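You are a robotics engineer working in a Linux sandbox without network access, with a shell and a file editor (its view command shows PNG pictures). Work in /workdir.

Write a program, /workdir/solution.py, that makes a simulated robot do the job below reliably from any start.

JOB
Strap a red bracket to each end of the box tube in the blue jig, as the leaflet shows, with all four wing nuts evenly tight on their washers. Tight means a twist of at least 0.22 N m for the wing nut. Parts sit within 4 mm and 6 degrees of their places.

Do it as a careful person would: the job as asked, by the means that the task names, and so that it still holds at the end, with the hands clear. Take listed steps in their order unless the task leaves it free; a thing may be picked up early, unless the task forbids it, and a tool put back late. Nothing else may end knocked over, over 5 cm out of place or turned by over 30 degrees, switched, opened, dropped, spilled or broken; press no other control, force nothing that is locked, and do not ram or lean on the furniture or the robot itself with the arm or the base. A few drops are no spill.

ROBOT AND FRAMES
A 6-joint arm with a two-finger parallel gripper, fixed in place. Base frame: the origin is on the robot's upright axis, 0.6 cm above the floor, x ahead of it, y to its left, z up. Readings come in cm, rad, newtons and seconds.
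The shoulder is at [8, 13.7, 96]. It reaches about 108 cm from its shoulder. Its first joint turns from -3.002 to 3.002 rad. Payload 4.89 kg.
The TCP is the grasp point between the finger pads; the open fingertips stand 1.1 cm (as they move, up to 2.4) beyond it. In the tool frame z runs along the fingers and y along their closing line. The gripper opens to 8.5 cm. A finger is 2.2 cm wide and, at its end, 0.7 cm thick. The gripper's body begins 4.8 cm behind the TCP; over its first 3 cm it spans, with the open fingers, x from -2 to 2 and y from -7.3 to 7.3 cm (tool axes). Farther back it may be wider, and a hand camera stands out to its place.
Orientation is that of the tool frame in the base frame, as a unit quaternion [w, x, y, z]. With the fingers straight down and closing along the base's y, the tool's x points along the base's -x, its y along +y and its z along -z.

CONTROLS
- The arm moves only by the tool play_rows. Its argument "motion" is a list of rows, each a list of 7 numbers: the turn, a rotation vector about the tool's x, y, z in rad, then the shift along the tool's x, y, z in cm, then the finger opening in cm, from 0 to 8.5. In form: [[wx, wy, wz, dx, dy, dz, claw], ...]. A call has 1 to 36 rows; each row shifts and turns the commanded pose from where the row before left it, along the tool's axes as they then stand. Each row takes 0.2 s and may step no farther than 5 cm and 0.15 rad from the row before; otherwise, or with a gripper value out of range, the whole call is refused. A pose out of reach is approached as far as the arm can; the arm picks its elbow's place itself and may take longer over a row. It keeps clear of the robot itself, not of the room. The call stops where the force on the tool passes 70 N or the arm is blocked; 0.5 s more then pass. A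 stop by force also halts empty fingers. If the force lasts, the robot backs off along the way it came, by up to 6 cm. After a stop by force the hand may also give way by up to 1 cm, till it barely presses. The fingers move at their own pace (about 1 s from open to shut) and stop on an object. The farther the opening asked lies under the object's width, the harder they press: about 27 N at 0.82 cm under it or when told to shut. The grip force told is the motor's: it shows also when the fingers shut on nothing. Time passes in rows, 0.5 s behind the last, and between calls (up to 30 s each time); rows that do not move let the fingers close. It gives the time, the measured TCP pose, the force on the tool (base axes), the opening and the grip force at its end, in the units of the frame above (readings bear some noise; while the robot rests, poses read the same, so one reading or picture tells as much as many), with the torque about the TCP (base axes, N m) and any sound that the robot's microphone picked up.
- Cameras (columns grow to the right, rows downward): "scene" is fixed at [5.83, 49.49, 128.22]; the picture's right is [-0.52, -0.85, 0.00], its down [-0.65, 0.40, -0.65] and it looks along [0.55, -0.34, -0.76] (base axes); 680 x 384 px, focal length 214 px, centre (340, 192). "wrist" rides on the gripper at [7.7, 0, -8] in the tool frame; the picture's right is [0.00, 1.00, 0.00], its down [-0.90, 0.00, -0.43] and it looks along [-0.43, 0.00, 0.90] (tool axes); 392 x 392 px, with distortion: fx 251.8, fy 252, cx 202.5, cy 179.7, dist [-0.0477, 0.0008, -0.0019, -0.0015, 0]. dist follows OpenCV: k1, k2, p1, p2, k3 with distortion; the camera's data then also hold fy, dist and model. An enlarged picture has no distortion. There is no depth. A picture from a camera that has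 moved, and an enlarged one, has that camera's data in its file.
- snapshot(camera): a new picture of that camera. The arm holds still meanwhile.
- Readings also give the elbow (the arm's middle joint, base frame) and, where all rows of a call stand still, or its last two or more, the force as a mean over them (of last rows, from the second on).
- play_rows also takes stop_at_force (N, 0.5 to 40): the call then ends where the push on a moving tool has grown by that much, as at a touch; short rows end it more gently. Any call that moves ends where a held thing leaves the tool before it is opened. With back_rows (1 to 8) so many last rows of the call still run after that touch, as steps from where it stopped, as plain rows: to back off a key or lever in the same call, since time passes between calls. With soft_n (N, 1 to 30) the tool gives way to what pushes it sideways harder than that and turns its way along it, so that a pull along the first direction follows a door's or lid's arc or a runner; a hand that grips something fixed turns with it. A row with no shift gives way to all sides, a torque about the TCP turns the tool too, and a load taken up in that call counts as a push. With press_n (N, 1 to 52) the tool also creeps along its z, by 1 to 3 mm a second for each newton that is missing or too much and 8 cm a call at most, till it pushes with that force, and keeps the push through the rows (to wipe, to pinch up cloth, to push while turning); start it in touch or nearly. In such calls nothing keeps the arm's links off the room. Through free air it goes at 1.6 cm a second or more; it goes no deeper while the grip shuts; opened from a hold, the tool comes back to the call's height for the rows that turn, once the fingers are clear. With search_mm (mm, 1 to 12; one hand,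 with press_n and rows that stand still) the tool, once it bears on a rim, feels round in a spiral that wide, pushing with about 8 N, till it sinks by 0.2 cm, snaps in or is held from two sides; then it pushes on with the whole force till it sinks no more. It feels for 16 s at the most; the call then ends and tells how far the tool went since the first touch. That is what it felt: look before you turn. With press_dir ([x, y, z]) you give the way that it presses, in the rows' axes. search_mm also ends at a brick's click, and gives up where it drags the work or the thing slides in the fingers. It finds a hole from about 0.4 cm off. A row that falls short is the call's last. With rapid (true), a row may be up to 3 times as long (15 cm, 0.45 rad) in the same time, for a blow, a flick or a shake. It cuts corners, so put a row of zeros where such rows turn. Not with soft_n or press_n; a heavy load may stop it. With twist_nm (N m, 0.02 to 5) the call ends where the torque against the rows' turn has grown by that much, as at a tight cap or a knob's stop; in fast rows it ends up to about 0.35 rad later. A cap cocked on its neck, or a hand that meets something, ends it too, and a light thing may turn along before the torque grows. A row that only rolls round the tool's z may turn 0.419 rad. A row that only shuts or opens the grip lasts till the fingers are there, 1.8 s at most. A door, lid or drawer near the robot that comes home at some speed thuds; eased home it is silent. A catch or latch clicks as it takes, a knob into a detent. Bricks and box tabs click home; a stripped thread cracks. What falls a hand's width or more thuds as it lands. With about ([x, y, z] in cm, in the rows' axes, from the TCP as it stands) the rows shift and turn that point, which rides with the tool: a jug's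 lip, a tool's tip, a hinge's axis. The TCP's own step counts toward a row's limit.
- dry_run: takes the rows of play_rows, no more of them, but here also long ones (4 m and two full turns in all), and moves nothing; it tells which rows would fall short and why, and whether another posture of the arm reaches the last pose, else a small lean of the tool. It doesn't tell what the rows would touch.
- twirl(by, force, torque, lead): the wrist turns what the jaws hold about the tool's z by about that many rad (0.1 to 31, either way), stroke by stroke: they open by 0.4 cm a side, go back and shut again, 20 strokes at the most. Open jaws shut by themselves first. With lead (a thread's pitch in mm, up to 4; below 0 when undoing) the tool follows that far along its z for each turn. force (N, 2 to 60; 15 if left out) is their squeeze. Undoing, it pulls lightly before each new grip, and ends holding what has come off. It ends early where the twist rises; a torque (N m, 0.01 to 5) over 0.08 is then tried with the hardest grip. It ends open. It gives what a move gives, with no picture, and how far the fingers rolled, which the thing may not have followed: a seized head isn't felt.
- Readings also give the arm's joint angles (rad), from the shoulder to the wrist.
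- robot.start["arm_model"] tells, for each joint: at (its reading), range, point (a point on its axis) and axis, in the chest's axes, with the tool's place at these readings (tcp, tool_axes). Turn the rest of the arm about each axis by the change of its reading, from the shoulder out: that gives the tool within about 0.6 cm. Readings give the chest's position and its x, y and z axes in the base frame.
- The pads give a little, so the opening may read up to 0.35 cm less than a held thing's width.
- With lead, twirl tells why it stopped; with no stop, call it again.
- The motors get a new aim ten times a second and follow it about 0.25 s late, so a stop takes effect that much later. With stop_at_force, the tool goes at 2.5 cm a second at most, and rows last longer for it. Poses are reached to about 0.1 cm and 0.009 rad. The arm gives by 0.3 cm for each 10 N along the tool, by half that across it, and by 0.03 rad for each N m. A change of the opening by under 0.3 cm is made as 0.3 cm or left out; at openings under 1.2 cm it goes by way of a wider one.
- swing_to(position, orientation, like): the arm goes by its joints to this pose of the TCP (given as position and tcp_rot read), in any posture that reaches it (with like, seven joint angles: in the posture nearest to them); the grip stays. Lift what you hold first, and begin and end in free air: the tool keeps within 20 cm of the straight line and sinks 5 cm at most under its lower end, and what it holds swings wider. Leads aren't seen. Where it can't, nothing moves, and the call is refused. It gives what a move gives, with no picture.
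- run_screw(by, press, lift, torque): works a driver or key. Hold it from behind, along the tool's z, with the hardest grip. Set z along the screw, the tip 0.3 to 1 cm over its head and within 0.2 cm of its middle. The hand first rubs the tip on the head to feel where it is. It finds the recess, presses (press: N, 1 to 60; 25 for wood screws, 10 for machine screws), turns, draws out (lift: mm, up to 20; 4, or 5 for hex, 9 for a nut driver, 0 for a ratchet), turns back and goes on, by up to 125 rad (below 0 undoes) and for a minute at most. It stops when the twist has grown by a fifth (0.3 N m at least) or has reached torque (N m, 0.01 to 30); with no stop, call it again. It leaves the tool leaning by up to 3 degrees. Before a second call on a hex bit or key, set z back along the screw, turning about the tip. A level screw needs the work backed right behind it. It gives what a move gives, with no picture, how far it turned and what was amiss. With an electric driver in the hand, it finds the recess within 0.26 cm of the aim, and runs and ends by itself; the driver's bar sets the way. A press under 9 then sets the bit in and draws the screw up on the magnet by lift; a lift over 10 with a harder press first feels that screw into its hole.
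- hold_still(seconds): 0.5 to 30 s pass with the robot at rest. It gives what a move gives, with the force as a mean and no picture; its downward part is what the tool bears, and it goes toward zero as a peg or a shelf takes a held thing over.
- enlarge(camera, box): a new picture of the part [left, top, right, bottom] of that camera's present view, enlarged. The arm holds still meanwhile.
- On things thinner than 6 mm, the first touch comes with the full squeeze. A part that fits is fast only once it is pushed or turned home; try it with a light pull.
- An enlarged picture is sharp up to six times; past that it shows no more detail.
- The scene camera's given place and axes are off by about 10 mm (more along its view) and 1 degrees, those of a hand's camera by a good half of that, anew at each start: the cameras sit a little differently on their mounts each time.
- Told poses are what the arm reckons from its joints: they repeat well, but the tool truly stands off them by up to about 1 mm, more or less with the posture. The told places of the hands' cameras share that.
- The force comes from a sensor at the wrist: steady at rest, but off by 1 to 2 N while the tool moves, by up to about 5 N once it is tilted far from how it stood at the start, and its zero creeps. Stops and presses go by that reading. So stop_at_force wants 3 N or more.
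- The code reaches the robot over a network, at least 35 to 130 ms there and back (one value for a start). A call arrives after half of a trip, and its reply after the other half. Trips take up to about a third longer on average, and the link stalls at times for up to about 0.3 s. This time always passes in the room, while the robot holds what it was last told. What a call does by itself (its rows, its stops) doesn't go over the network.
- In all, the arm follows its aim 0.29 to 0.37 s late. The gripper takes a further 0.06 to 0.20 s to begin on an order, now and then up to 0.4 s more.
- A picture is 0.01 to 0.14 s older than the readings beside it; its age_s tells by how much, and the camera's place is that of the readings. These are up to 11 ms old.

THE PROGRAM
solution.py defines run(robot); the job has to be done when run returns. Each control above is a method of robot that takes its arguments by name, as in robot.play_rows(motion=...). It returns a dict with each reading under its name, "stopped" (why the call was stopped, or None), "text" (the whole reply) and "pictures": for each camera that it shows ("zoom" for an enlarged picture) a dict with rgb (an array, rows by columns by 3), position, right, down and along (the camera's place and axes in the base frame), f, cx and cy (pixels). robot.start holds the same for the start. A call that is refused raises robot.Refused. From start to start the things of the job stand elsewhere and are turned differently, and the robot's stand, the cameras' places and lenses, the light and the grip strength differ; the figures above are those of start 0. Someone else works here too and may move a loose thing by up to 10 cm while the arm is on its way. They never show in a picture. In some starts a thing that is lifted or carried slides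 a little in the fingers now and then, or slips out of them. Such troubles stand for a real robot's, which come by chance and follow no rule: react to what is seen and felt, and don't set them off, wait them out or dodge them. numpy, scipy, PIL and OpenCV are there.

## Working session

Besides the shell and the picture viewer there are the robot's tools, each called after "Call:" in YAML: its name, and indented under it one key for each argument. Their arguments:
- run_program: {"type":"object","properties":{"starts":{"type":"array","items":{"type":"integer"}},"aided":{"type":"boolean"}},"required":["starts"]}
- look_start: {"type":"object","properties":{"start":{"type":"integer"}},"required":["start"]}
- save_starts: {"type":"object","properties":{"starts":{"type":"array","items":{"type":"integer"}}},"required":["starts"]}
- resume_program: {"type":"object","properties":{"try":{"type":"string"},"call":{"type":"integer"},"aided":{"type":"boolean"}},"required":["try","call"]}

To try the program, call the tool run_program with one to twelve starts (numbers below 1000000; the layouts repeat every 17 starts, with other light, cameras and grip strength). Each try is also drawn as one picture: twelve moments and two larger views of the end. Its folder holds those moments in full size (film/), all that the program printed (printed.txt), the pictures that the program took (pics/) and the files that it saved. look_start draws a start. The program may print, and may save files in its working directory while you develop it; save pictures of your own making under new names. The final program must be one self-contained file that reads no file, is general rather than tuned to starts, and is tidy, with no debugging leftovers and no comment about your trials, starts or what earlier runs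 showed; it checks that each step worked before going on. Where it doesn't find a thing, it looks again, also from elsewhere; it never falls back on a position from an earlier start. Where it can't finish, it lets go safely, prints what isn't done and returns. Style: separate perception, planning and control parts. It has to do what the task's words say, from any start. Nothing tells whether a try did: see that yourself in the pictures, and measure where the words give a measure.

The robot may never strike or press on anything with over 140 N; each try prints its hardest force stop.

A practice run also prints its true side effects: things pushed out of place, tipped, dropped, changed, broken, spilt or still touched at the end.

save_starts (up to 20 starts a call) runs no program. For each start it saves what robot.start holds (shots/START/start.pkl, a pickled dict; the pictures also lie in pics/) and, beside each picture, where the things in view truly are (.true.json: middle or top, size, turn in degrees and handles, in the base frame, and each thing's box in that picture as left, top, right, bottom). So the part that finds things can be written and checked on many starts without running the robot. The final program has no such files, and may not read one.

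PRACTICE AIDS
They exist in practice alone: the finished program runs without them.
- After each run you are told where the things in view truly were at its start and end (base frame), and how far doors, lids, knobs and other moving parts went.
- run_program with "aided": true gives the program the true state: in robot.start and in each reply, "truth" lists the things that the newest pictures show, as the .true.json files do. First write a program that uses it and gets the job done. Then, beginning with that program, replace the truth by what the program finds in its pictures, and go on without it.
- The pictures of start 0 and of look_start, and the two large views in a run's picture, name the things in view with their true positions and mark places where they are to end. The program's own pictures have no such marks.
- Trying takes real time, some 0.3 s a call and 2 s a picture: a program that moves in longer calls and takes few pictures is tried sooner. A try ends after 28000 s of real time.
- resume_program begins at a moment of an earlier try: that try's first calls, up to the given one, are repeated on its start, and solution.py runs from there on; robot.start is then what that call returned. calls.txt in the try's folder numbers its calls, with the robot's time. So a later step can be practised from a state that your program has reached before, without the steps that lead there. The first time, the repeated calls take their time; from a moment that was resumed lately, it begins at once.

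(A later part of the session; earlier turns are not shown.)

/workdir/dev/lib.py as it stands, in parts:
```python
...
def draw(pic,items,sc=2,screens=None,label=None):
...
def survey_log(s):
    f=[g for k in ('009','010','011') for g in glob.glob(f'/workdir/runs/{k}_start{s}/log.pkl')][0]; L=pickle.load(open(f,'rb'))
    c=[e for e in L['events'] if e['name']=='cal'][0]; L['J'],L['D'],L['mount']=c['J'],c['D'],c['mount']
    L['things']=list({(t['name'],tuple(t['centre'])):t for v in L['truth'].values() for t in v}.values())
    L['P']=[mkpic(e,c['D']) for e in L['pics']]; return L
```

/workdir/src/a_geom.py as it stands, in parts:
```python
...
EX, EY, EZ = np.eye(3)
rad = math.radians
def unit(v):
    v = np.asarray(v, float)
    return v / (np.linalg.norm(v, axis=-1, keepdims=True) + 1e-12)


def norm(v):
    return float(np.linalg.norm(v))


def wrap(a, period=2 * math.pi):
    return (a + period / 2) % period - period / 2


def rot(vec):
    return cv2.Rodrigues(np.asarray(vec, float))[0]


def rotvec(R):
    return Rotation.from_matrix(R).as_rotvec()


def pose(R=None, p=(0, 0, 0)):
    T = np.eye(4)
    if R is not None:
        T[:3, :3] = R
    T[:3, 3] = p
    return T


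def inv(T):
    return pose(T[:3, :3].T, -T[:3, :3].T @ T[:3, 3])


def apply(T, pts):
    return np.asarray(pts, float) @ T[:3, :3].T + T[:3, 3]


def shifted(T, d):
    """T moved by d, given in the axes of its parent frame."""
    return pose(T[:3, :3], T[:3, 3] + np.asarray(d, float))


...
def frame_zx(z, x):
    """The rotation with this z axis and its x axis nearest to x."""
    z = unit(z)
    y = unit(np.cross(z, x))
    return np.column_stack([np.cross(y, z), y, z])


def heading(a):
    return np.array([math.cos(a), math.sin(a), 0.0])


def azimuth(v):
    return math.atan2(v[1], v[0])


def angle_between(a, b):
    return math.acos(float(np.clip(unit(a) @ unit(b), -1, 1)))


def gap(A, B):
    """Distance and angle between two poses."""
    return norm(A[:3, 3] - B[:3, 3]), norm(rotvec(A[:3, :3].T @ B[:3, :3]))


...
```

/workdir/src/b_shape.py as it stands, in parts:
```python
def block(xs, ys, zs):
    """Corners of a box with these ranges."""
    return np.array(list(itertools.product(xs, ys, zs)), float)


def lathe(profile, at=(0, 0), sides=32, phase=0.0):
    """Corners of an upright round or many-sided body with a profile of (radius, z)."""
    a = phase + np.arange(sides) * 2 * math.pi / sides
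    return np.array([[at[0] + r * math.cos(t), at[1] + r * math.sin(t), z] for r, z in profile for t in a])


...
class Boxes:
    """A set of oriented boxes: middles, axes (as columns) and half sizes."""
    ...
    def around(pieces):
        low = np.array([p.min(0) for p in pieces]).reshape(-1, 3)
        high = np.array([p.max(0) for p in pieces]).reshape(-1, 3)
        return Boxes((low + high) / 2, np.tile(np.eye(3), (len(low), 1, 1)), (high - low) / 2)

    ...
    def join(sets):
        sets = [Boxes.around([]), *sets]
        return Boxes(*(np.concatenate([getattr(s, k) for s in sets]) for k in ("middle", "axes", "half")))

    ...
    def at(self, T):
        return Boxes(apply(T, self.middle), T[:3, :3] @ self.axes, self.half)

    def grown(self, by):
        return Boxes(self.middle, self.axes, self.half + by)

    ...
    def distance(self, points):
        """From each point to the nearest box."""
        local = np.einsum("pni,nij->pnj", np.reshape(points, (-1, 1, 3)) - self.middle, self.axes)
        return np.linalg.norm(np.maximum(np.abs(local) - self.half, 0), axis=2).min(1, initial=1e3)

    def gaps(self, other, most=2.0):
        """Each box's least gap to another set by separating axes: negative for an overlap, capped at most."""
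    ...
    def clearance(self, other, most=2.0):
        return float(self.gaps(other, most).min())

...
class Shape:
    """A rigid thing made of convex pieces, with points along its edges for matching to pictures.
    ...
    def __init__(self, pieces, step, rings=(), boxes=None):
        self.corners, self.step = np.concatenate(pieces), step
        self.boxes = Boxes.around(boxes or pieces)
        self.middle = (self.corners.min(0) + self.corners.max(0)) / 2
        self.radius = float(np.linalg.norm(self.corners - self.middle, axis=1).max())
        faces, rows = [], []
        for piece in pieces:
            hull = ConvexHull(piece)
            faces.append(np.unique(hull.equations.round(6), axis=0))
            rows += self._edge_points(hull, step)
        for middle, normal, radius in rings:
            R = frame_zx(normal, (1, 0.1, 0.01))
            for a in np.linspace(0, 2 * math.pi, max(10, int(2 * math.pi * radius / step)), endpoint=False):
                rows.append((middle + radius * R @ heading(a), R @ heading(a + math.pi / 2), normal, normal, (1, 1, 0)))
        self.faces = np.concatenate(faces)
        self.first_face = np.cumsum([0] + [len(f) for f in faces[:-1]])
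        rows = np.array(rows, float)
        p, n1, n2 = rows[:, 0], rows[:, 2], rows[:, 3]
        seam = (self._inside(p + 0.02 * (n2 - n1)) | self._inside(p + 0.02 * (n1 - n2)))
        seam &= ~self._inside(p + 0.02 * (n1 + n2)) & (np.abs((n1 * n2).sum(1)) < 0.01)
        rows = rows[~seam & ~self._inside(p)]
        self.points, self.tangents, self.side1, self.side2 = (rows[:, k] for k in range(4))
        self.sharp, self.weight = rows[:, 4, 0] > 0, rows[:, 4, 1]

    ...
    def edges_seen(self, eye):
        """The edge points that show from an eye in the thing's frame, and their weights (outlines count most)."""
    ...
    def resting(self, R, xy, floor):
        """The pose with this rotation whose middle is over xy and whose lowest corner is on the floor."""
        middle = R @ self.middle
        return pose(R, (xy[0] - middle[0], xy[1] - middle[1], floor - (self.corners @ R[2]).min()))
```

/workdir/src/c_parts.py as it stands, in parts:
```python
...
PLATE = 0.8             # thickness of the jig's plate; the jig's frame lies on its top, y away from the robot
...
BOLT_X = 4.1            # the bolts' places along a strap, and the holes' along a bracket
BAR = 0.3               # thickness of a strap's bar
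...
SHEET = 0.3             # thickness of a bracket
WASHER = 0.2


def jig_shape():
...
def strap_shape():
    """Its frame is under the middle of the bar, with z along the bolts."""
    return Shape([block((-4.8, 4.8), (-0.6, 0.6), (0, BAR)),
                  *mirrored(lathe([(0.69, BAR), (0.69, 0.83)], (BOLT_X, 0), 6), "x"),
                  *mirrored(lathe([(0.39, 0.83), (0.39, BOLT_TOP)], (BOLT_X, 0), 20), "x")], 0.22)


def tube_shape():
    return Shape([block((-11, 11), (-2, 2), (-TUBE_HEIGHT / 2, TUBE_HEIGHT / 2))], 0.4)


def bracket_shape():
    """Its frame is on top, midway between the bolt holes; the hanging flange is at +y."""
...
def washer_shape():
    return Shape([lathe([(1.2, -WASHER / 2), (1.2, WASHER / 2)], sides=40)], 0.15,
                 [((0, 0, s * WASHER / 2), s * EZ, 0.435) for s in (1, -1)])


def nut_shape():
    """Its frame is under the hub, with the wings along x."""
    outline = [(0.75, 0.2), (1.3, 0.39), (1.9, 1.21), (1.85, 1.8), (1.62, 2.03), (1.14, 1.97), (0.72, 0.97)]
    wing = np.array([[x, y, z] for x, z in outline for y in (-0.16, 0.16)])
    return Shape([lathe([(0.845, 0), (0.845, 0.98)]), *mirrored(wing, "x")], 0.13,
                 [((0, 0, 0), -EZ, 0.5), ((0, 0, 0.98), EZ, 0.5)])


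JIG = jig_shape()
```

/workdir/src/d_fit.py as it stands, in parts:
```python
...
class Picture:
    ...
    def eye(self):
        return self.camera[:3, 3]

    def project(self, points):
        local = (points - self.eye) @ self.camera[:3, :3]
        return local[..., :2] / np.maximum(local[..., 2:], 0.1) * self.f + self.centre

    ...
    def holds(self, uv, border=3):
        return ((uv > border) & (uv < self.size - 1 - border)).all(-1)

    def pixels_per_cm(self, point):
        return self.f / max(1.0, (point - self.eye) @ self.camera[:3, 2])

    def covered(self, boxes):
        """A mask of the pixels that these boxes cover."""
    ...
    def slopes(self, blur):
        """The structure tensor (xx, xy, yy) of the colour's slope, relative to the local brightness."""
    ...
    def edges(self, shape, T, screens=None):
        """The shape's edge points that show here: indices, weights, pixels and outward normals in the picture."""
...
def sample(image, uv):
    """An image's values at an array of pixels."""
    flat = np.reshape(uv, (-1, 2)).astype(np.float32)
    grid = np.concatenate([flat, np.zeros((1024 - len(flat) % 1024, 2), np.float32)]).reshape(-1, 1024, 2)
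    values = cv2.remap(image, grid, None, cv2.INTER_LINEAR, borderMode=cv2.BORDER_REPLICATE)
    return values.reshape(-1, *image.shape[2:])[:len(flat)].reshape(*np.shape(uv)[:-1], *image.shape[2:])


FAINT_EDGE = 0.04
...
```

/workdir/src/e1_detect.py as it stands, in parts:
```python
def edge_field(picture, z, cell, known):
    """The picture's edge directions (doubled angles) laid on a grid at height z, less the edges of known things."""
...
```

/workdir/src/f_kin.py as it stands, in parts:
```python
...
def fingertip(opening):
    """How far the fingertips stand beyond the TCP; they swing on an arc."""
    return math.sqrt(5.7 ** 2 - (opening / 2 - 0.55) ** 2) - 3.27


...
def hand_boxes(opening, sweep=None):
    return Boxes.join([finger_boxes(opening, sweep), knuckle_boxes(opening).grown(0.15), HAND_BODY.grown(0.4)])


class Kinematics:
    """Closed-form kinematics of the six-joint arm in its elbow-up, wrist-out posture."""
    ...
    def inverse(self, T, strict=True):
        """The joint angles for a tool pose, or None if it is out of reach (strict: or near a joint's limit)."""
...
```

View /workdir/v/a.png

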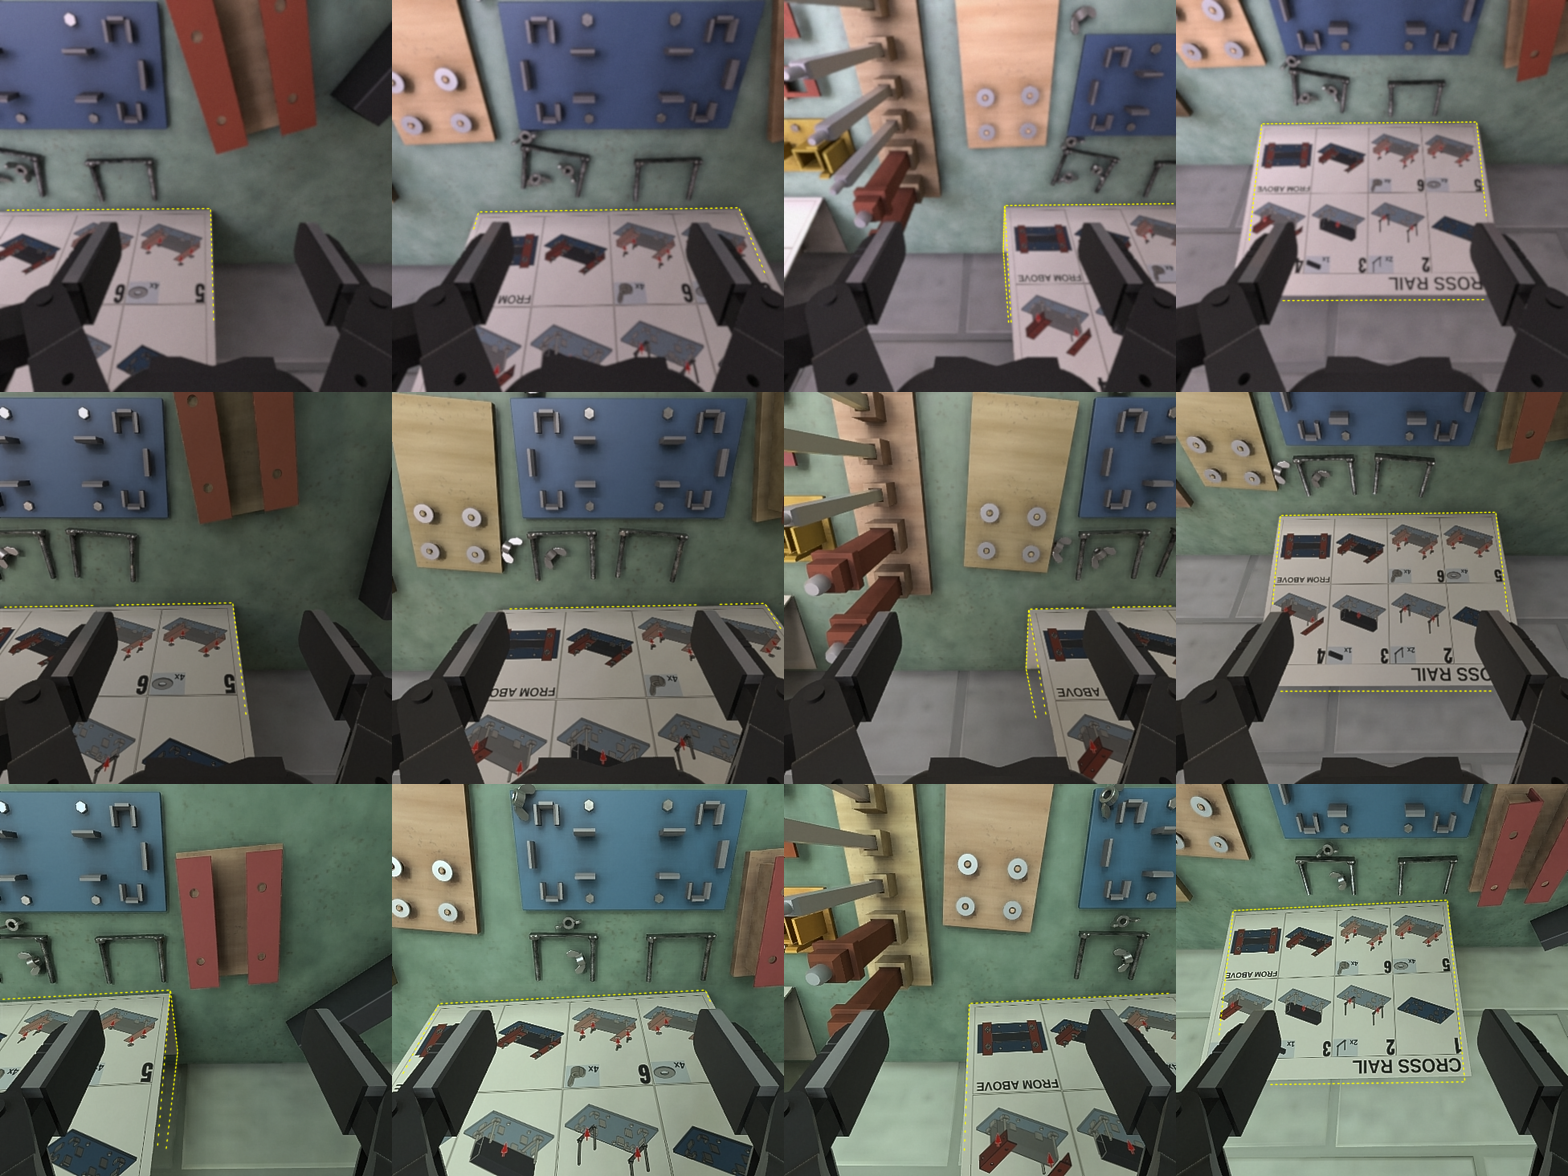

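```bash
cd /workdir && python - <<'E'
p='/workdir/src/b_shape.py'; s=open(p).read()
s=s.replace("self.boxes = Boxes.around(boxes or pieces)","self.boxes = Boxes.around(pieces) if boxes is None else boxes")
open(p,'w').write(s)
p='/workdir/src/c_parts.py'; s=open(p).read()
s=s[:s.index('JIG = jig_shape()')]+'''def peg_board_shape():
    slab = block((-6, 6), (-10.5, 10.5), (0, SLAB))
    pegs = [lathe([(r, SLAB), (r, top)], at) for at in PEGS for r, top in ((0.7, PEG_SHOULDER), (0.3, 2.6))]
    return Shape([slab], 0.4, boxes=Boxes.around([slab, *pegs]))


def batten_board_shape():
    slab = block((-6.5, 6.5), (-8.5, 8.5), (0, SLAB))
    battens = [block((x - 1.1, x + 1.1), (-7.2, 7.2), (SLAB, BATTEN_TOP)) for x in BATTENS]
    return Shape([slab], 0.4, boxes=Boxes.around([slab, *battens]))


def leaflet_shape():
    """A leaning sheet on a stand; its frame is on the bench, under the middle of its lower edge."""
    lean, sheet = pose(rot(EX * -0.39)), block((-21, 21), (0, 0.2), (0, 31.8))
    return Shape([apply(lean, sheet)], 0.6, boxes=Boxes.join([
        Boxes.around([sheet]).grown(0.5).at(lean), Boxes.around([block((-21.5, 21.5), (5, 12.5), (0, 12))])]))


JIG = jig_shape()

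# What is fixed together with the jig, in its frame: the bench, its two walls, the rack of bars and the next workplace.
BENCH = np.array([[-58.0, -20.0], [34.0, 34.0]])
FIXTURES = Boxes.around([
    block((-58, 150), (-20, 34), (-6, -PLATE)),
    block((-70, -57.5), (-90, 34), (-70, 150)), block((-58, 150), (33.5, 45), (-70, 150)),
    block((34, 43), (-12.6, 17.9), (-PLATE, 0.7)),
    block((37, 40), (-11.5, 5), (0, 3.8)), block((37.5, 39.5), (-11, 4.5), (0, 19.4)),
    block((36, 41), (6, 17.5), (0, 3.8)), block((36.4, 40.6), (6.5, 17), (0, 17.7)),
    block((45, 150), (-12, 34), (0, 7)), block((54, 150), (18, 34), (0, 30))])


class Kind:
    """A sort of thing: its shape, the turns that leave it looking the same, and how it lies and is pinched.

    rests are (rotation, cost of using it as a halt on the way, or None).
    A pinch is (middle, closing line, width, places on the pad, cost, firm enough for fitting the part).
    """

    def __init__(self, name, shape, cell, twins=(), rests=((np.eye(3), 0),), pinches=()):
        self.name, self.shape, self.cell, self.rests, self.pinches = name, shape, cell, rests, pinches
        self.twins = [pose(rot(turn)) for turn in ((0, 0, 0), *twins)]

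    def lying(self, rests=None):
        """Its rests at all headings, as finely as a search needs them."""
        count = 1 if len(self.twins) > 8 else int(math.pi * self.shape.radius / self.cell)
        rests = [R for R, _ in self.rests] if rests is None else rests
        return [rot(EZ * 2 * math.pi * k / count) @ R for R in rests for k in range(count)]

    def miss(self, A, B):
        """Distance and angle between two poses of such a thing."""
        shift = norm(apply(A, self.shape.middle) - apply(B, self.shape.middle))
        if len(self.twins) > 8:
            return shift, abs(wrap(angle_between(A[:3, 2], B[:3, 2]), math.pi))
        return shift, min(gap(A @ twin, B)[1] for twin in self.twins)


def pad_places(*places):
    """Places on a pad as (sideways, depth behind the fingertip), with their mirror images."""
    return sorted({(side * x, depth) for x, depth in places for side in (1, -1)})


HALF_TURN = EZ * math.pi
ON_BOLT = pad_places((0, 0.4), (0, 1.0), (0.6, 0.3), (0.75, 0.3))
ON_WING = pad_places((0, 0.25), (0, 0.5), (0, 1.0), (0.6, 0.14), (0.85, 0.14), (0.7, 0.3), (0.6, 0.6))
ON_RIM = pad_places((0, 0.06), (0, 0.25), (0, 0.35))

STRAP = Kind("strap", strap_shape(), 0.3, [HALF_TURN],
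             [(rot(EX * rad(92)), 0), (rot(EX * rad(-92)), 0), (np.eye(3), 1.5)],
             [((s * BOLT_X, 0, z), EX, 0.78, ON_BOLT, 0.1 * abs(z - 4), True) for s in (1, -1) for z in (2.8, 4.4, 6.0)]
             + [((s * BOLT_X, 0, 6.0), EY, 0.78, [(0, 1.0)], 0.3, True) for s in (1, -1)]
             + [((0, 0, BAR / 2), EZ, BAR, [(0, 0.45)], 0.0, False)])
TUBE = Kind("tube", tube_shape(), 0.5, np.eye(3) * math.pi,
            [(rot(EX * k * math.pi / 2), 0) for k in range(4)],
            [((0, 0, z), EY, 4.0, [(0, 1.5)], 0.1 * (z == 0), True) for z in (-1.2, 0, 1.2)]
            + [((0, y, 0), EZ, 6.0, [(0, 1.2)], 0.3, False) for y in (-0.6, 0.6)])
BRACKET = Kind("bracket", bracket_shape(), 0.4, [],
               [(rot(EX * math.pi), 0), (rot(EX * -math.pi / 2), 0), (rot(EX * math.pi / 4), None)],
               [((s * 3.5, 0.25, -0.15), EY, 3.8, [(0, 1.4)], 0, True) for s in (1, -1)])
WASHER = Kind("washer", washer_shape(), 0.15,
              [rotvec(rot(EZ * k * math.pi / 6) @ rot(EX * flip)) for k in range(12) for flip in (0, math.pi)][1:],
              pinches=[((0, 0, 0), heading(k * math.pi / 6), 2.4, ON_RIM, 0, True) for k in range(6)])
NUT = Kind("wing nut", nut_shape(), 0.2, [HALF_TURN],
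           [(np.eye(3), 0), (rot(EX * rad(123)), 0), (rot(EX * rad(-123)), 0), (rot(EX * math.pi), None)]
           + [(rot(EY * roll) @ rot(EX * side * math.pi / 2), 0.3) for roll in (0.33, -0.33) for side in (1, -1)],
           [((0, 0, 1.35), EX, 3.8, ON_WING, 0, True)]
           + [((0, 0, 1.35), heading(skew), 3.7, ON_WING, 0.2, False) for skew in (0.33, -0.33)]
           + [((0, 0, 0.5), EY, 1.69, pad_places((0, 0.3), (0.5, 0.3)), 0.3, False),
              ((0, 0, 1.0), EZ, 2.0, pad_places((0, 0.7)), 1.0, False)])
PEG_BOARD = Kind("peg board", peg_board_shape(), 0.5)
BATTEN_BOARD = Kind("batten board", batten_board_shape(), 0.5)
LEAFLET = Kind("leaflet", leaflet_shape(), 0.5)


class Thing:
    def __init__(self, kind, T):
        self.kind, self.shape, self.pose = kind, kind.shape, T
        self.fitted = False

    @property
    def middle(self):
        return apply(self.pose, self.shape.middle)

    @property
    def boxes(self):
        return self.shape.boxes.at(self.pose)


class World:
    """What is known of the workplace."""

    def __init__(self, jig):
        self.jig, self.things = jig, []

    @property
    def bench(self):
        return self.jig[2, 3] - PLATE

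    def all(self, kind):
        return [thing for thing in self.things if thing.kind is kind]

    def obstacles(self, *but):
        """All solid things as boxes; the bench comes first."""
        return Boxes.join([FIXTURES.at(self.jig), JIG.boxes.at(self.jig)]
                          + [thing.boxes for thing in self.things if thing not in but])

    def drawn(self, *but):
        """The shapes whose edges are expected in pictures, with their poses."""
        return [(JIG, self.jig)] + [(thing.shape, thing.pose) for thing in self.things if thing not in but]

    def on_bench(self, points, border=0.0):
        local = apply(inv(self.jig), points)[..., :2]
        return ((local > BENCH[0] + border) & (local < BENCH[1] - border)).all(-1)

    def floor(self, point):
        """The height of the bench, plate or board under a point."""
        slabs = [JIG.boxes[:1].at(self.jig)] + [t.boxes[:1] for t in self.all(PEG_BOARD) + self.all(BATTEN_BOARD)]
        probe = (point[0], point[1], self.bench + 0.4)
        return self.bench + max([2 * slab.half[0, 2] for slab in slabs if slab.distance(probe)[0] == 0], default=0.0)


'''
s=s.replace('''WASHER = 0.2
''','''WASHER_HEIGHT = 0.2
SLAB = 1.2              # thickness of the boards that hold the washers and the brackets
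PEGS = [(x, y) for x in (-3, 3) for y in (2.5, 7.5)]
PEG_SHOULDER = 2.2
BATTENS = (-2.95, 4.55)
BATTEN_TOP = 5.4
''').replace('''    return Shape([lathe([(1.2, -WASHER / 2), (1.2, WASHER / 2)], sides=40)], 0.15,
                 [((0, 0, s * WASHER / 2), s * EZ, 0.435) for s in (1, -1)])''','''    return Shape([lathe([(1.2, -WASHER_HEIGHT / 2), (1.2, WASHER_HEIGHT / 2)], sides=40)], 0.15,
                 [((0, 0, s * WASHER_HEIGHT / 2), s * EZ, 0.435) for s in (1, -1)])''')
open(p,'w').write(s)

open('/workdir/src/e1_detect.py','w').write('''def edge_field(picture, spots, cell, drawn, screens):
    """A picture's edge directions (doubled angles) on a level grid, less those of known things; and where it sees.

    spots is a grid twice as fine as the result.
    """
    uv = picture.project(spots)
    tensor = picture.slopes(0.4 * cell * picture.pixels_per_cm(spots.mean((0, 1))))
    open_view = 1 - picture.covered(Boxes.join([picture.hand, screens])).astype(np.float32)
    seen = sample(open_view, uv) * picture.holds(uv)
    for shape, T in drawn:
        _, _, marks, normals = picture.edges(shape, T)
        half = 0.6 * shape.step * min(picture.pixels_per_cm(T[:3, 3]), picture.f / 12) * normals[:, ::-1] * (1, -1)
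        cv2.polylines(open_view, np.stack([marks - half, marks + half], 1).round().astype(np.int32), False, 0.2, 3)
    power = tensor[..., 0] + tensor[..., 2]
    distinct = sample(open_view * power / (power + FAINT_EDGE ** 2), uv) * seen
    xx, xy, yy = np.moveaxis(sample(tensor, uv), -1, 0)
    along_y, along_x = np.gradient(uv, axis=(0, 1))
    du, dv = np.moveaxis(along_x + 1j * along_y, -1, 0)
    doubled = xx * du * du + 2 * xy * du * dv + yy * dv * dv
    doubled *= distinct / (xx * abs(du) ** 2 + 2 * xy * (du * dv.conj()).real + yy * abs(dv) ** 2 + 1e-12)
    field = cv2.GaussianBlur(np.stack([doubled.real, doubled.imag, seen], -1).astype(np.float32), (0, 0), 0.8)
    field = cv2.resize(field, None, fx=0.5, fy=0.5, interpolation=cv2.INTER_AREA)
    return field[..., :2].copy(), field[..., 2].copy()


def outline_template(shape, T, eye, z, cell, half):
    """How the shape's edges fall on such a grid around its middle, seen from the eye: directions and weights."""
    index, weight = shape.edges_seen(apply(inv(T), eye))
    points = apply(T, shape.points[index])
    ends = np.stack([points, points + 0.01 * shape.tangents[index] @ T[:3, :3].T]) - eye
    flat = (eye + ends * (z - eye[2]) / ends[..., 2:])[..., :2]
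    tx, ty = unit(flat[1] - flat[0]).T
    col, row = np.clip(np.round((flat[0] - apply(T, shape.middle)[:2]) / cell).astype(int) + half, 0, 2 * half).T
    template = np.zeros((2 * half + 1, 2 * half + 1, 3), np.float32)
    marks = np.column_stack([ty * ty - tx * tx, -2 * tx * ty, np.ones_like(tx)])
    np.add.at(template, (row, col), marks * weight[:, None] / max(weight.sum(), 1))
    return template[..., :2].copy(), template[..., 2].copy()


def sweep(pictures, kind, rotations, centre, radius, drawn=(), screens=Boxes.around([]), most=4):
    """Tries a kind of thing in these rotations all over a level square; gives the best (score, pose) pairs."""
    shape, cell, floor = kind.shape, kind.cell, centre[2]
    poses = [shape.resting(R, centre, floor) for R in rotations]
    z = float(np.mean([apply(T, shape.middle)[2] for T in poses]))
    half, wide = int(1.3 * shape.radius / cell), math.ceil(radius / cell)
    ticks = (np.arange(4 * (half + wide) + 2) - 0.5) * cell / 2 - (half + wide) * cell
    X, Y = np.meshgrid(centre[0] + ticks, centre[1] + ticks)
    match, seen = np.zeros((2, len(poses), 2 * wide + 1, 2 * wide + 1), np.float32)
    for picture in pictures:
        field, view = edge_field(picture, np.stack([X, Y, np.full_like(X, z)], -1), cell, drawn, screens)
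        for k, T in enumerate(poses):
            directions, weights = outline_template(shape, T, picture.eye, z, cell, half)
            match[k] += cv2.matchTemplate(field, directions, cv2.TM_CCORR)
            seen[k] += cv2.matchTemplate(view, weights, cv2.TM_CCORR)
    scores = match / (np.maximum(seen, 0.7) + 0.2)
    found = []
    for _ in range(most):
        k, row, col = np.unravel_index(scores.argmax(), scores.shape)
        found.append((float(scores[k, row, col]), shifted(poses[k], np.array([col - wide, row - wide, 0]) * cell)))
        alike = [max(np.sum(T[:3, :3] * (poses[k] @ twin)[:3, :3]) for twin in kind.twins) > 2.85 for T in poses]
        scores[alike, max(0, row - 3):row + 4, max(0, col - 3):col + 4] = -1
    return found


''')

open('/workdir/src/g2_grasp.py','w').write('''class Grasps:
    """All the ways to hold a kind of part: tool poses in the part's frame, and the room that the hand takes."""

    PLAY = 0.5      # the least by which the fingers open wider than the part

    def __init__(self, kind):
        rows = []
        for middle, line, width, places, cost, firm in kind.pinches:
            room, shut = hand_boxes(width + self.PLAY, width), hand_boxes(width + 0.3)
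            first = np.cross(line, np.cross(line, EZ if abs(line[2]) < 0.9 else EY))
            for k, side, (x, depth) in itertools.product(range(36), (1, -1), places):
                z = rot(line * k * math.pi / 18) @ first
                R = frame_zx(z, np.cross(side * line, z))
                G = pose(R, middle - R @ (x, 0, fingertip(width) - depth))
                if shut.at(G).clearance(kind.shape.boxes, 0.5) > 0:
                    rows.append((G, width, cost + 0.1 / depth + 0.1 / (1.1 - abs(x)), firm, room.at(G)))
        self.poses, self.width, self.cost, self.firm = (np.array(column) for column in list(zip(*rows))[:4])
        self.count = len(rows[0][4].middle)
        self.hands = Boxes.join([row[4] for row in rows])

    def boxes(self, index):
        return self.hands[(np.reshape(index, (-1, 1)) * self.count + np.arange(self.count)).ravel()]


class Hop:
    """One pick and place: the tool's pose in the part's frame, the part's width there, and where the part goes."""

    def __init__(self, grasp, width, target, last):
        self.grasp, self.width, self.target, self.last = grasp, width, target, last


class Planner:
    """Finds the grasps, and the halts for changing them, that bring a part to a goal."""

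    HOP_COST = 2.0

    def __init__(self, kinematics, world):
        self.kin, self.world = kinematics, world
        self._grasps = {}

    def grasps(self, kind):
        if kind not in self._grasps:
            self._grasps[kind] = Grasps(kind)
        return self._grasps[kind]

    def free_spots(self, thing, count, keep_clear=None):
        """The roomiest places for a thing on the front of the bench, some way apart."""
        world, radius = self.world, thing.shape.radius
        local = np.array(list(itertools.product(np.arange(-46, 28, 1.5), BENCH[0, 1] + radius + np.array([1.6, 4, 8]))))
        spots = apply(world.jig, np.column_stack([local, np.full(len(local), -PLATE)]))
        others = Boxes.join([world.obstacles(thing)[1:]] + ([] if keep_clear is None else [keep_clear]))
        room = others.distance(spots + 0.4 * EZ) - radius
        merit = np.minimum(room, 3.0) - 0.03 * np.abs(local[:, 0]) - 0.1 * (local[:, 1] - BENCH[0, 1])
        chosen = []
        for k in np.argsort(-merit):
            if room[k] > -0.25 * radius and len(chosen) < count and all(norm(spots[k] - s) > 9 for s in chosen):
                chosen.append(spots[k])
        return chosen

    def lay_outs(self, thing, rests, spots, headings=12):
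        """(cost, pose) for the thing lying free at these spots."""
        others, first = self.world.obstacles(thing)[1:], azimuth(self.world.jig[:3, 0])
        poses = [(cost, thing.shape.resting(rot(EZ * (first + 2 * math.pi * k / headings)) @ R, spot, spot[2]))
                 for spot in spots for R, cost in rests if cost is not None for k in range(headings)]
        return [(cost, T) for cost, T in poses if thing.shape.boxes.at(T).clearance(others) > 0.7]

    def _rough_costs(self, grasps, T):
        """The least that each grasp can cost with the part at T, going by the tool's tilt and its reach."""
        tools = T @ grasps.poses
        z, tcp = tools[:, :3, 2], tools[:, :3, 3]
        tilt = np.arccos(np.clip(-z[:, 2], -1, 1))
        tip = tcp[:, 2] + 2.1 * z[:, 2] - 1.1 * np.abs(tools[:, 2, 0]) - (grasps.width / 2 + 1) * np.abs(tools[:, 2, 1])
        wrist = np.linalg.norm(tcp - self.kin.hand * z - self.kin.base, axis=1)
        possible = (tilt < rad(78)) & (tip > self.world.bench) & (wrist < self.kin.upper + self.kin.fore + self.kin.link)
        return np.where(possible, 0.15 * tilt + 0.5 * tilt ** 2 + 0.3 * tilt ** 4, np.inf)

    def _true_costs(self, grasps, T, rough, obstacles):
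        """The rough costs, with what nearness to obstacles and to the joints' limits adds to them."""
        costs, index, joints = np.full(len(rough), np.inf), [], []
        for k in np.nonzero(np.isfinite(rough))[0]:
            tool = T @ grasps.poses[k]
            q = self.kin.inverse(tool)
            if q is not None and self.kin.inverse(shifted(tool, 8 * EZ)) is not None:
                index.append(k)
                joints.append(q)
        if not index:
            return costs
        hands, joints = grasps.boxes(index).at(T), np.array(joints)
        below = hands.gaps(obstacles[:1], 0.1).reshape(len(index), -1).min(1)
        beside = hands.gaps(obstacles[1:], 0.6).reshape(len(index), -1).min(1)
        spare = np.minimum(joints - self.kin.limits[:, 0], self.kin.limits[:, 1] - joints).min(1)
        for k, q, low, near, left in zip(index, joints, below, beside, spare):
            if min(low, near) > 0.01 and left > 0.04 and self.kin.boxes(q).clearance(obstacles, 0.6) > 0.3:
                costs[k] = rough[k] + 3 * (0.6 - near) ** 2 + 2 * max(0.0, 0.3 - left)
        return costs

    def next_hop(self, thing, goals, firm=True, shun=()):
        """The first hop of the cheapest way to one of the goals, given as (cost, pose); None if there is no way.

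        Grasps near the tool poses in shun cost extra.
        """
        grasps, obstacles = self.grasps(thing.kind), self.world.obstacles(thing)
        halts = self.lay_outs(thing, thing.kind.rests, self.free_spots(thing, 3))
        stations = [(np.inf, thing.pose), *goals, *halts]
        fees = np.array([fee for fee, _ in stations])
        is_goal = np.isin(np.arange(len(stations)), 1 + np.arange(len(goals)))
        costs = np.array([self._rough_costs(grasps, T) for _, T in stations], np.float32)
        if firm:
            costs[np.ix_(is_goal, ~grasps.firm)] = np.inf
        for tool in shun:
            costs[0] += 1.5 * (((thing.pose @ grasps.poses)[:, :3, :3] * tool[:3, :3]).sum((1, 2)) > 2.8)
        checked = set()
        while True:
            way = self._cheapest_way(costs, grasps.cost + self.HOP_COST, fees, is_goal)
            if way is None:
                return None
            fresh = [s for s in (0, way[-1][1], *(s for _, s in way)) if s not in checked]
            if not fresh:
                g, s = way[0]
                DEV("plan", thing.kind.name, len(checked), "checked;", [(round(math.degrees(math.acos(-(stations[a][1] @ grasps.poses[k])[2, 2] * .99999))), round(math.degrees(math.acos(-(stations[b][1] @ grasps.poses[k])[2, 2] * .99999))), float(grasps.width[k]), round(float(costs[a, k] + costs[b, k] + grasps.cost[k] + fees[b]), 1)) for a, (k, b) in zip([0] + [x for _, x in way], way)])  # DEV
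                return Hop(grasps.poses[g], float(grasps.width[g]), stations[s][1], bool(is_goal[s]))
            costs[fresh[0]] = self._true_costs(grasps, stations[fresh[0]][1], costs[fresh[0]], obstacles)
            checked.add(fresh[0])

    @staticmethod
    def _cheapest_way(costs, grasp_fees, fees, is_goal):
        """(grasp, station) pairs that lead from station 0 to a goal in three hops at most."""
        ahead, layers, best, hops = np.where(is_goal, fees, np.inf), [], np.inf, 0
        while len(layers) < 3 and best > (len(layers) + 1) * grasp_fees.min():
            arriving = costs + ahead[:, None].astype(np.float32)
            leaving = costs + (arriving.min(0) + grasp_fees).astype(np.float32)
            layers.append((leaving, arriving))
            if leaving[0].min() < best:
                best, hops = leaving[0].min(), len(layers)
            ahead = np.where(is_goal, np.inf, leaving.min(1) + fees)
        way, station = [], 0
        for leaving, arriving in layers[:hops][::-1]:
            grasp = int(leaving[station].argmin())
            station = int(arriving[:, grasp].argmin())
            way.append((grasp, station))
        return way or None


''')
E
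cat >> dev/lib.py <<'E'
def DEV(*a): print(*a)
def truth_world(things,J):
    """world from truth; nuts get only a rough place"""
    W=World(J); z=W.bench
    for t in things:
        c=np.array(t['centre']); R=rot(EZ*rad(t['yaw'])); n=t['name']
        if n=='box tube': W.things.append(Thing(TUBE,pose(R,[*c[:2],z+3])))
        if n=='peg board': W.things.append(Thing(PEG_BOARD,pose(R,[*c[:2],z])))
        if n=='batten board': W.things.append(Thing(BATTEN_BOARD,pose(R,[*c[:2],z])))
        if n=='leaflet': W.things.append(Thing(LEAFLET,pose(R,[*c[:2],z])@pose(None,(0,-6.05,0))))
        if n=='large washer': W.things.append(Thing(WASHER,pose(J[:3,:3],[*c[:2],z+2.3])))
        if n=='red angle bracket': W.things.append(Thing(BRACKET,BRACKET.shape.resting(rot(HALF_TURN)@R,c,z+1.9)))
        if n=='black bolt strap': W.things.append(Thing(STRAP,STRAP.shape.resting(R@rot(EX*rad(-92)),c,z)))
    for t in things:
        c=np.array(t['centre'])
        if t['name']=='wing nut': W.things.append(Thing(NUT,NUT.shape.resting(rot(EZ*rad(t['yaw']))@rot(EX*rad(t['tilt'])),c,W.floor(c))))
    return W
def uniq(things):
    out=[]
    for t in things:
        if not any(u['name']==t['name'] and norm(np.subtract(u['centre'],t['centre']))<1 for u in out): out.append(t)
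    return out
E
cat > dev/t_plan.py <<'E'
exec(open('/workdir/dev/lib.py').read())
G={}
for s in map(int,sys.argv[1:]):
    L=survey_log(s); J=L['J']; W=truth_world(uniq(L['things']),J); kin=Kinematics(pickle.load(open(f'/workdir/shots/{s}/start.pkl','rb')))
    P=Planner(kin,W); P._grasps=G; t=time.time(); print('start',s)
    if s==0:
        ev=[e for e in L['events'] if e['name']=='wide']; sheet([draw(L['P'][e['pic']],W.drawn(),1.3) for e in ev[2:8:2]],3)
    W.things=[t for t in W.things if t.kind is not NUT]
    def go(th,T):
        h=P.next_hop(th,[(0,J@T@k) for k in th.kind.twins]); th.pose=J@T
        if h is None: print('NO PLAN',th.kind.name)
    for th,x in zip(W.all(STRAP),(9.3,-9.3)): go(th,pose(rot(EZ*math.pi/2),(x,0,0)))
    go(W.all(TUBE)[0],pose(None,(0,0,3.3)))
    for th,x in zip(W.all(BRACKET),(1,-1)): go(th,pose(rot(-x*EZ*math.pi/2),(x*9.3,0,6.6)))
    for th,(x,y) in zip(W.all(WASHER),itertools.product((9.3,-9.3),(4.1,-4.1))): go(th,pose(None,(x,y,7.05)))
    print(time.time()-t)
print({k.name:len(g.poses) for k,g in G.items()})
E
python dev/t_plan.py 0 7
```

```text
start 0
plan strap 20 checked; [(8, 8, 0.78, 0.7), (42, 50, 0.78, 1.8)]
plan strap 19 checked; [(8, 8, 0.78, 0.7), (42, 50, 0.78, 1.8)]
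plan tube 2 checked; [(0, 0, 4.0, 0.2)]
plan bracket 2 checked; [(0, 0, 3.8, 0.6)]
plan bracket 2 checked; [(0, 0, 3.8, 0.3)]
plan washer 13 checked; [(0, 0, 2.4, 1.0)]
plan washer 13 checked; [(0, 0, 2.4, 1.0)]
plan washer 13 checked; [(0, 0, 2.4, 1.0)]
plan washer 13 checked; [(0, 0, 2.4, 1.1)]
4.577440500259399
start 7
plan strap 31 checked; [(2, 2, 0.3, 0.3), (42, 50, 0.78, 1.8)]
plan strap 31 checked; [(2, 2, 0.78, 0.4), (42, 50, 0.78, 1.8)]
plan tube 2 checked; [(0, 0, 4.0, 0.2)]
plan bracket 2 checked; [(0, 0, 3.8, 0.4)]
plan bracket 2 checked; [(0, 0, 3.8, 0.3)]
plan washer 13 checked; [(0, 0, 2.4, 1.1)]
plan washer 13 checked; [(0, 0, 2.4, 1.1)]
plan washer 13 checked; [(0, 0, 2.4, 1.1)]
plan washer 13 checked; [(0, 0, 2.4, 1.1)]
5.967718124389648
{'strap': 1956, 'tube': 32, 'bracket': 40, 'washer': 432}
```

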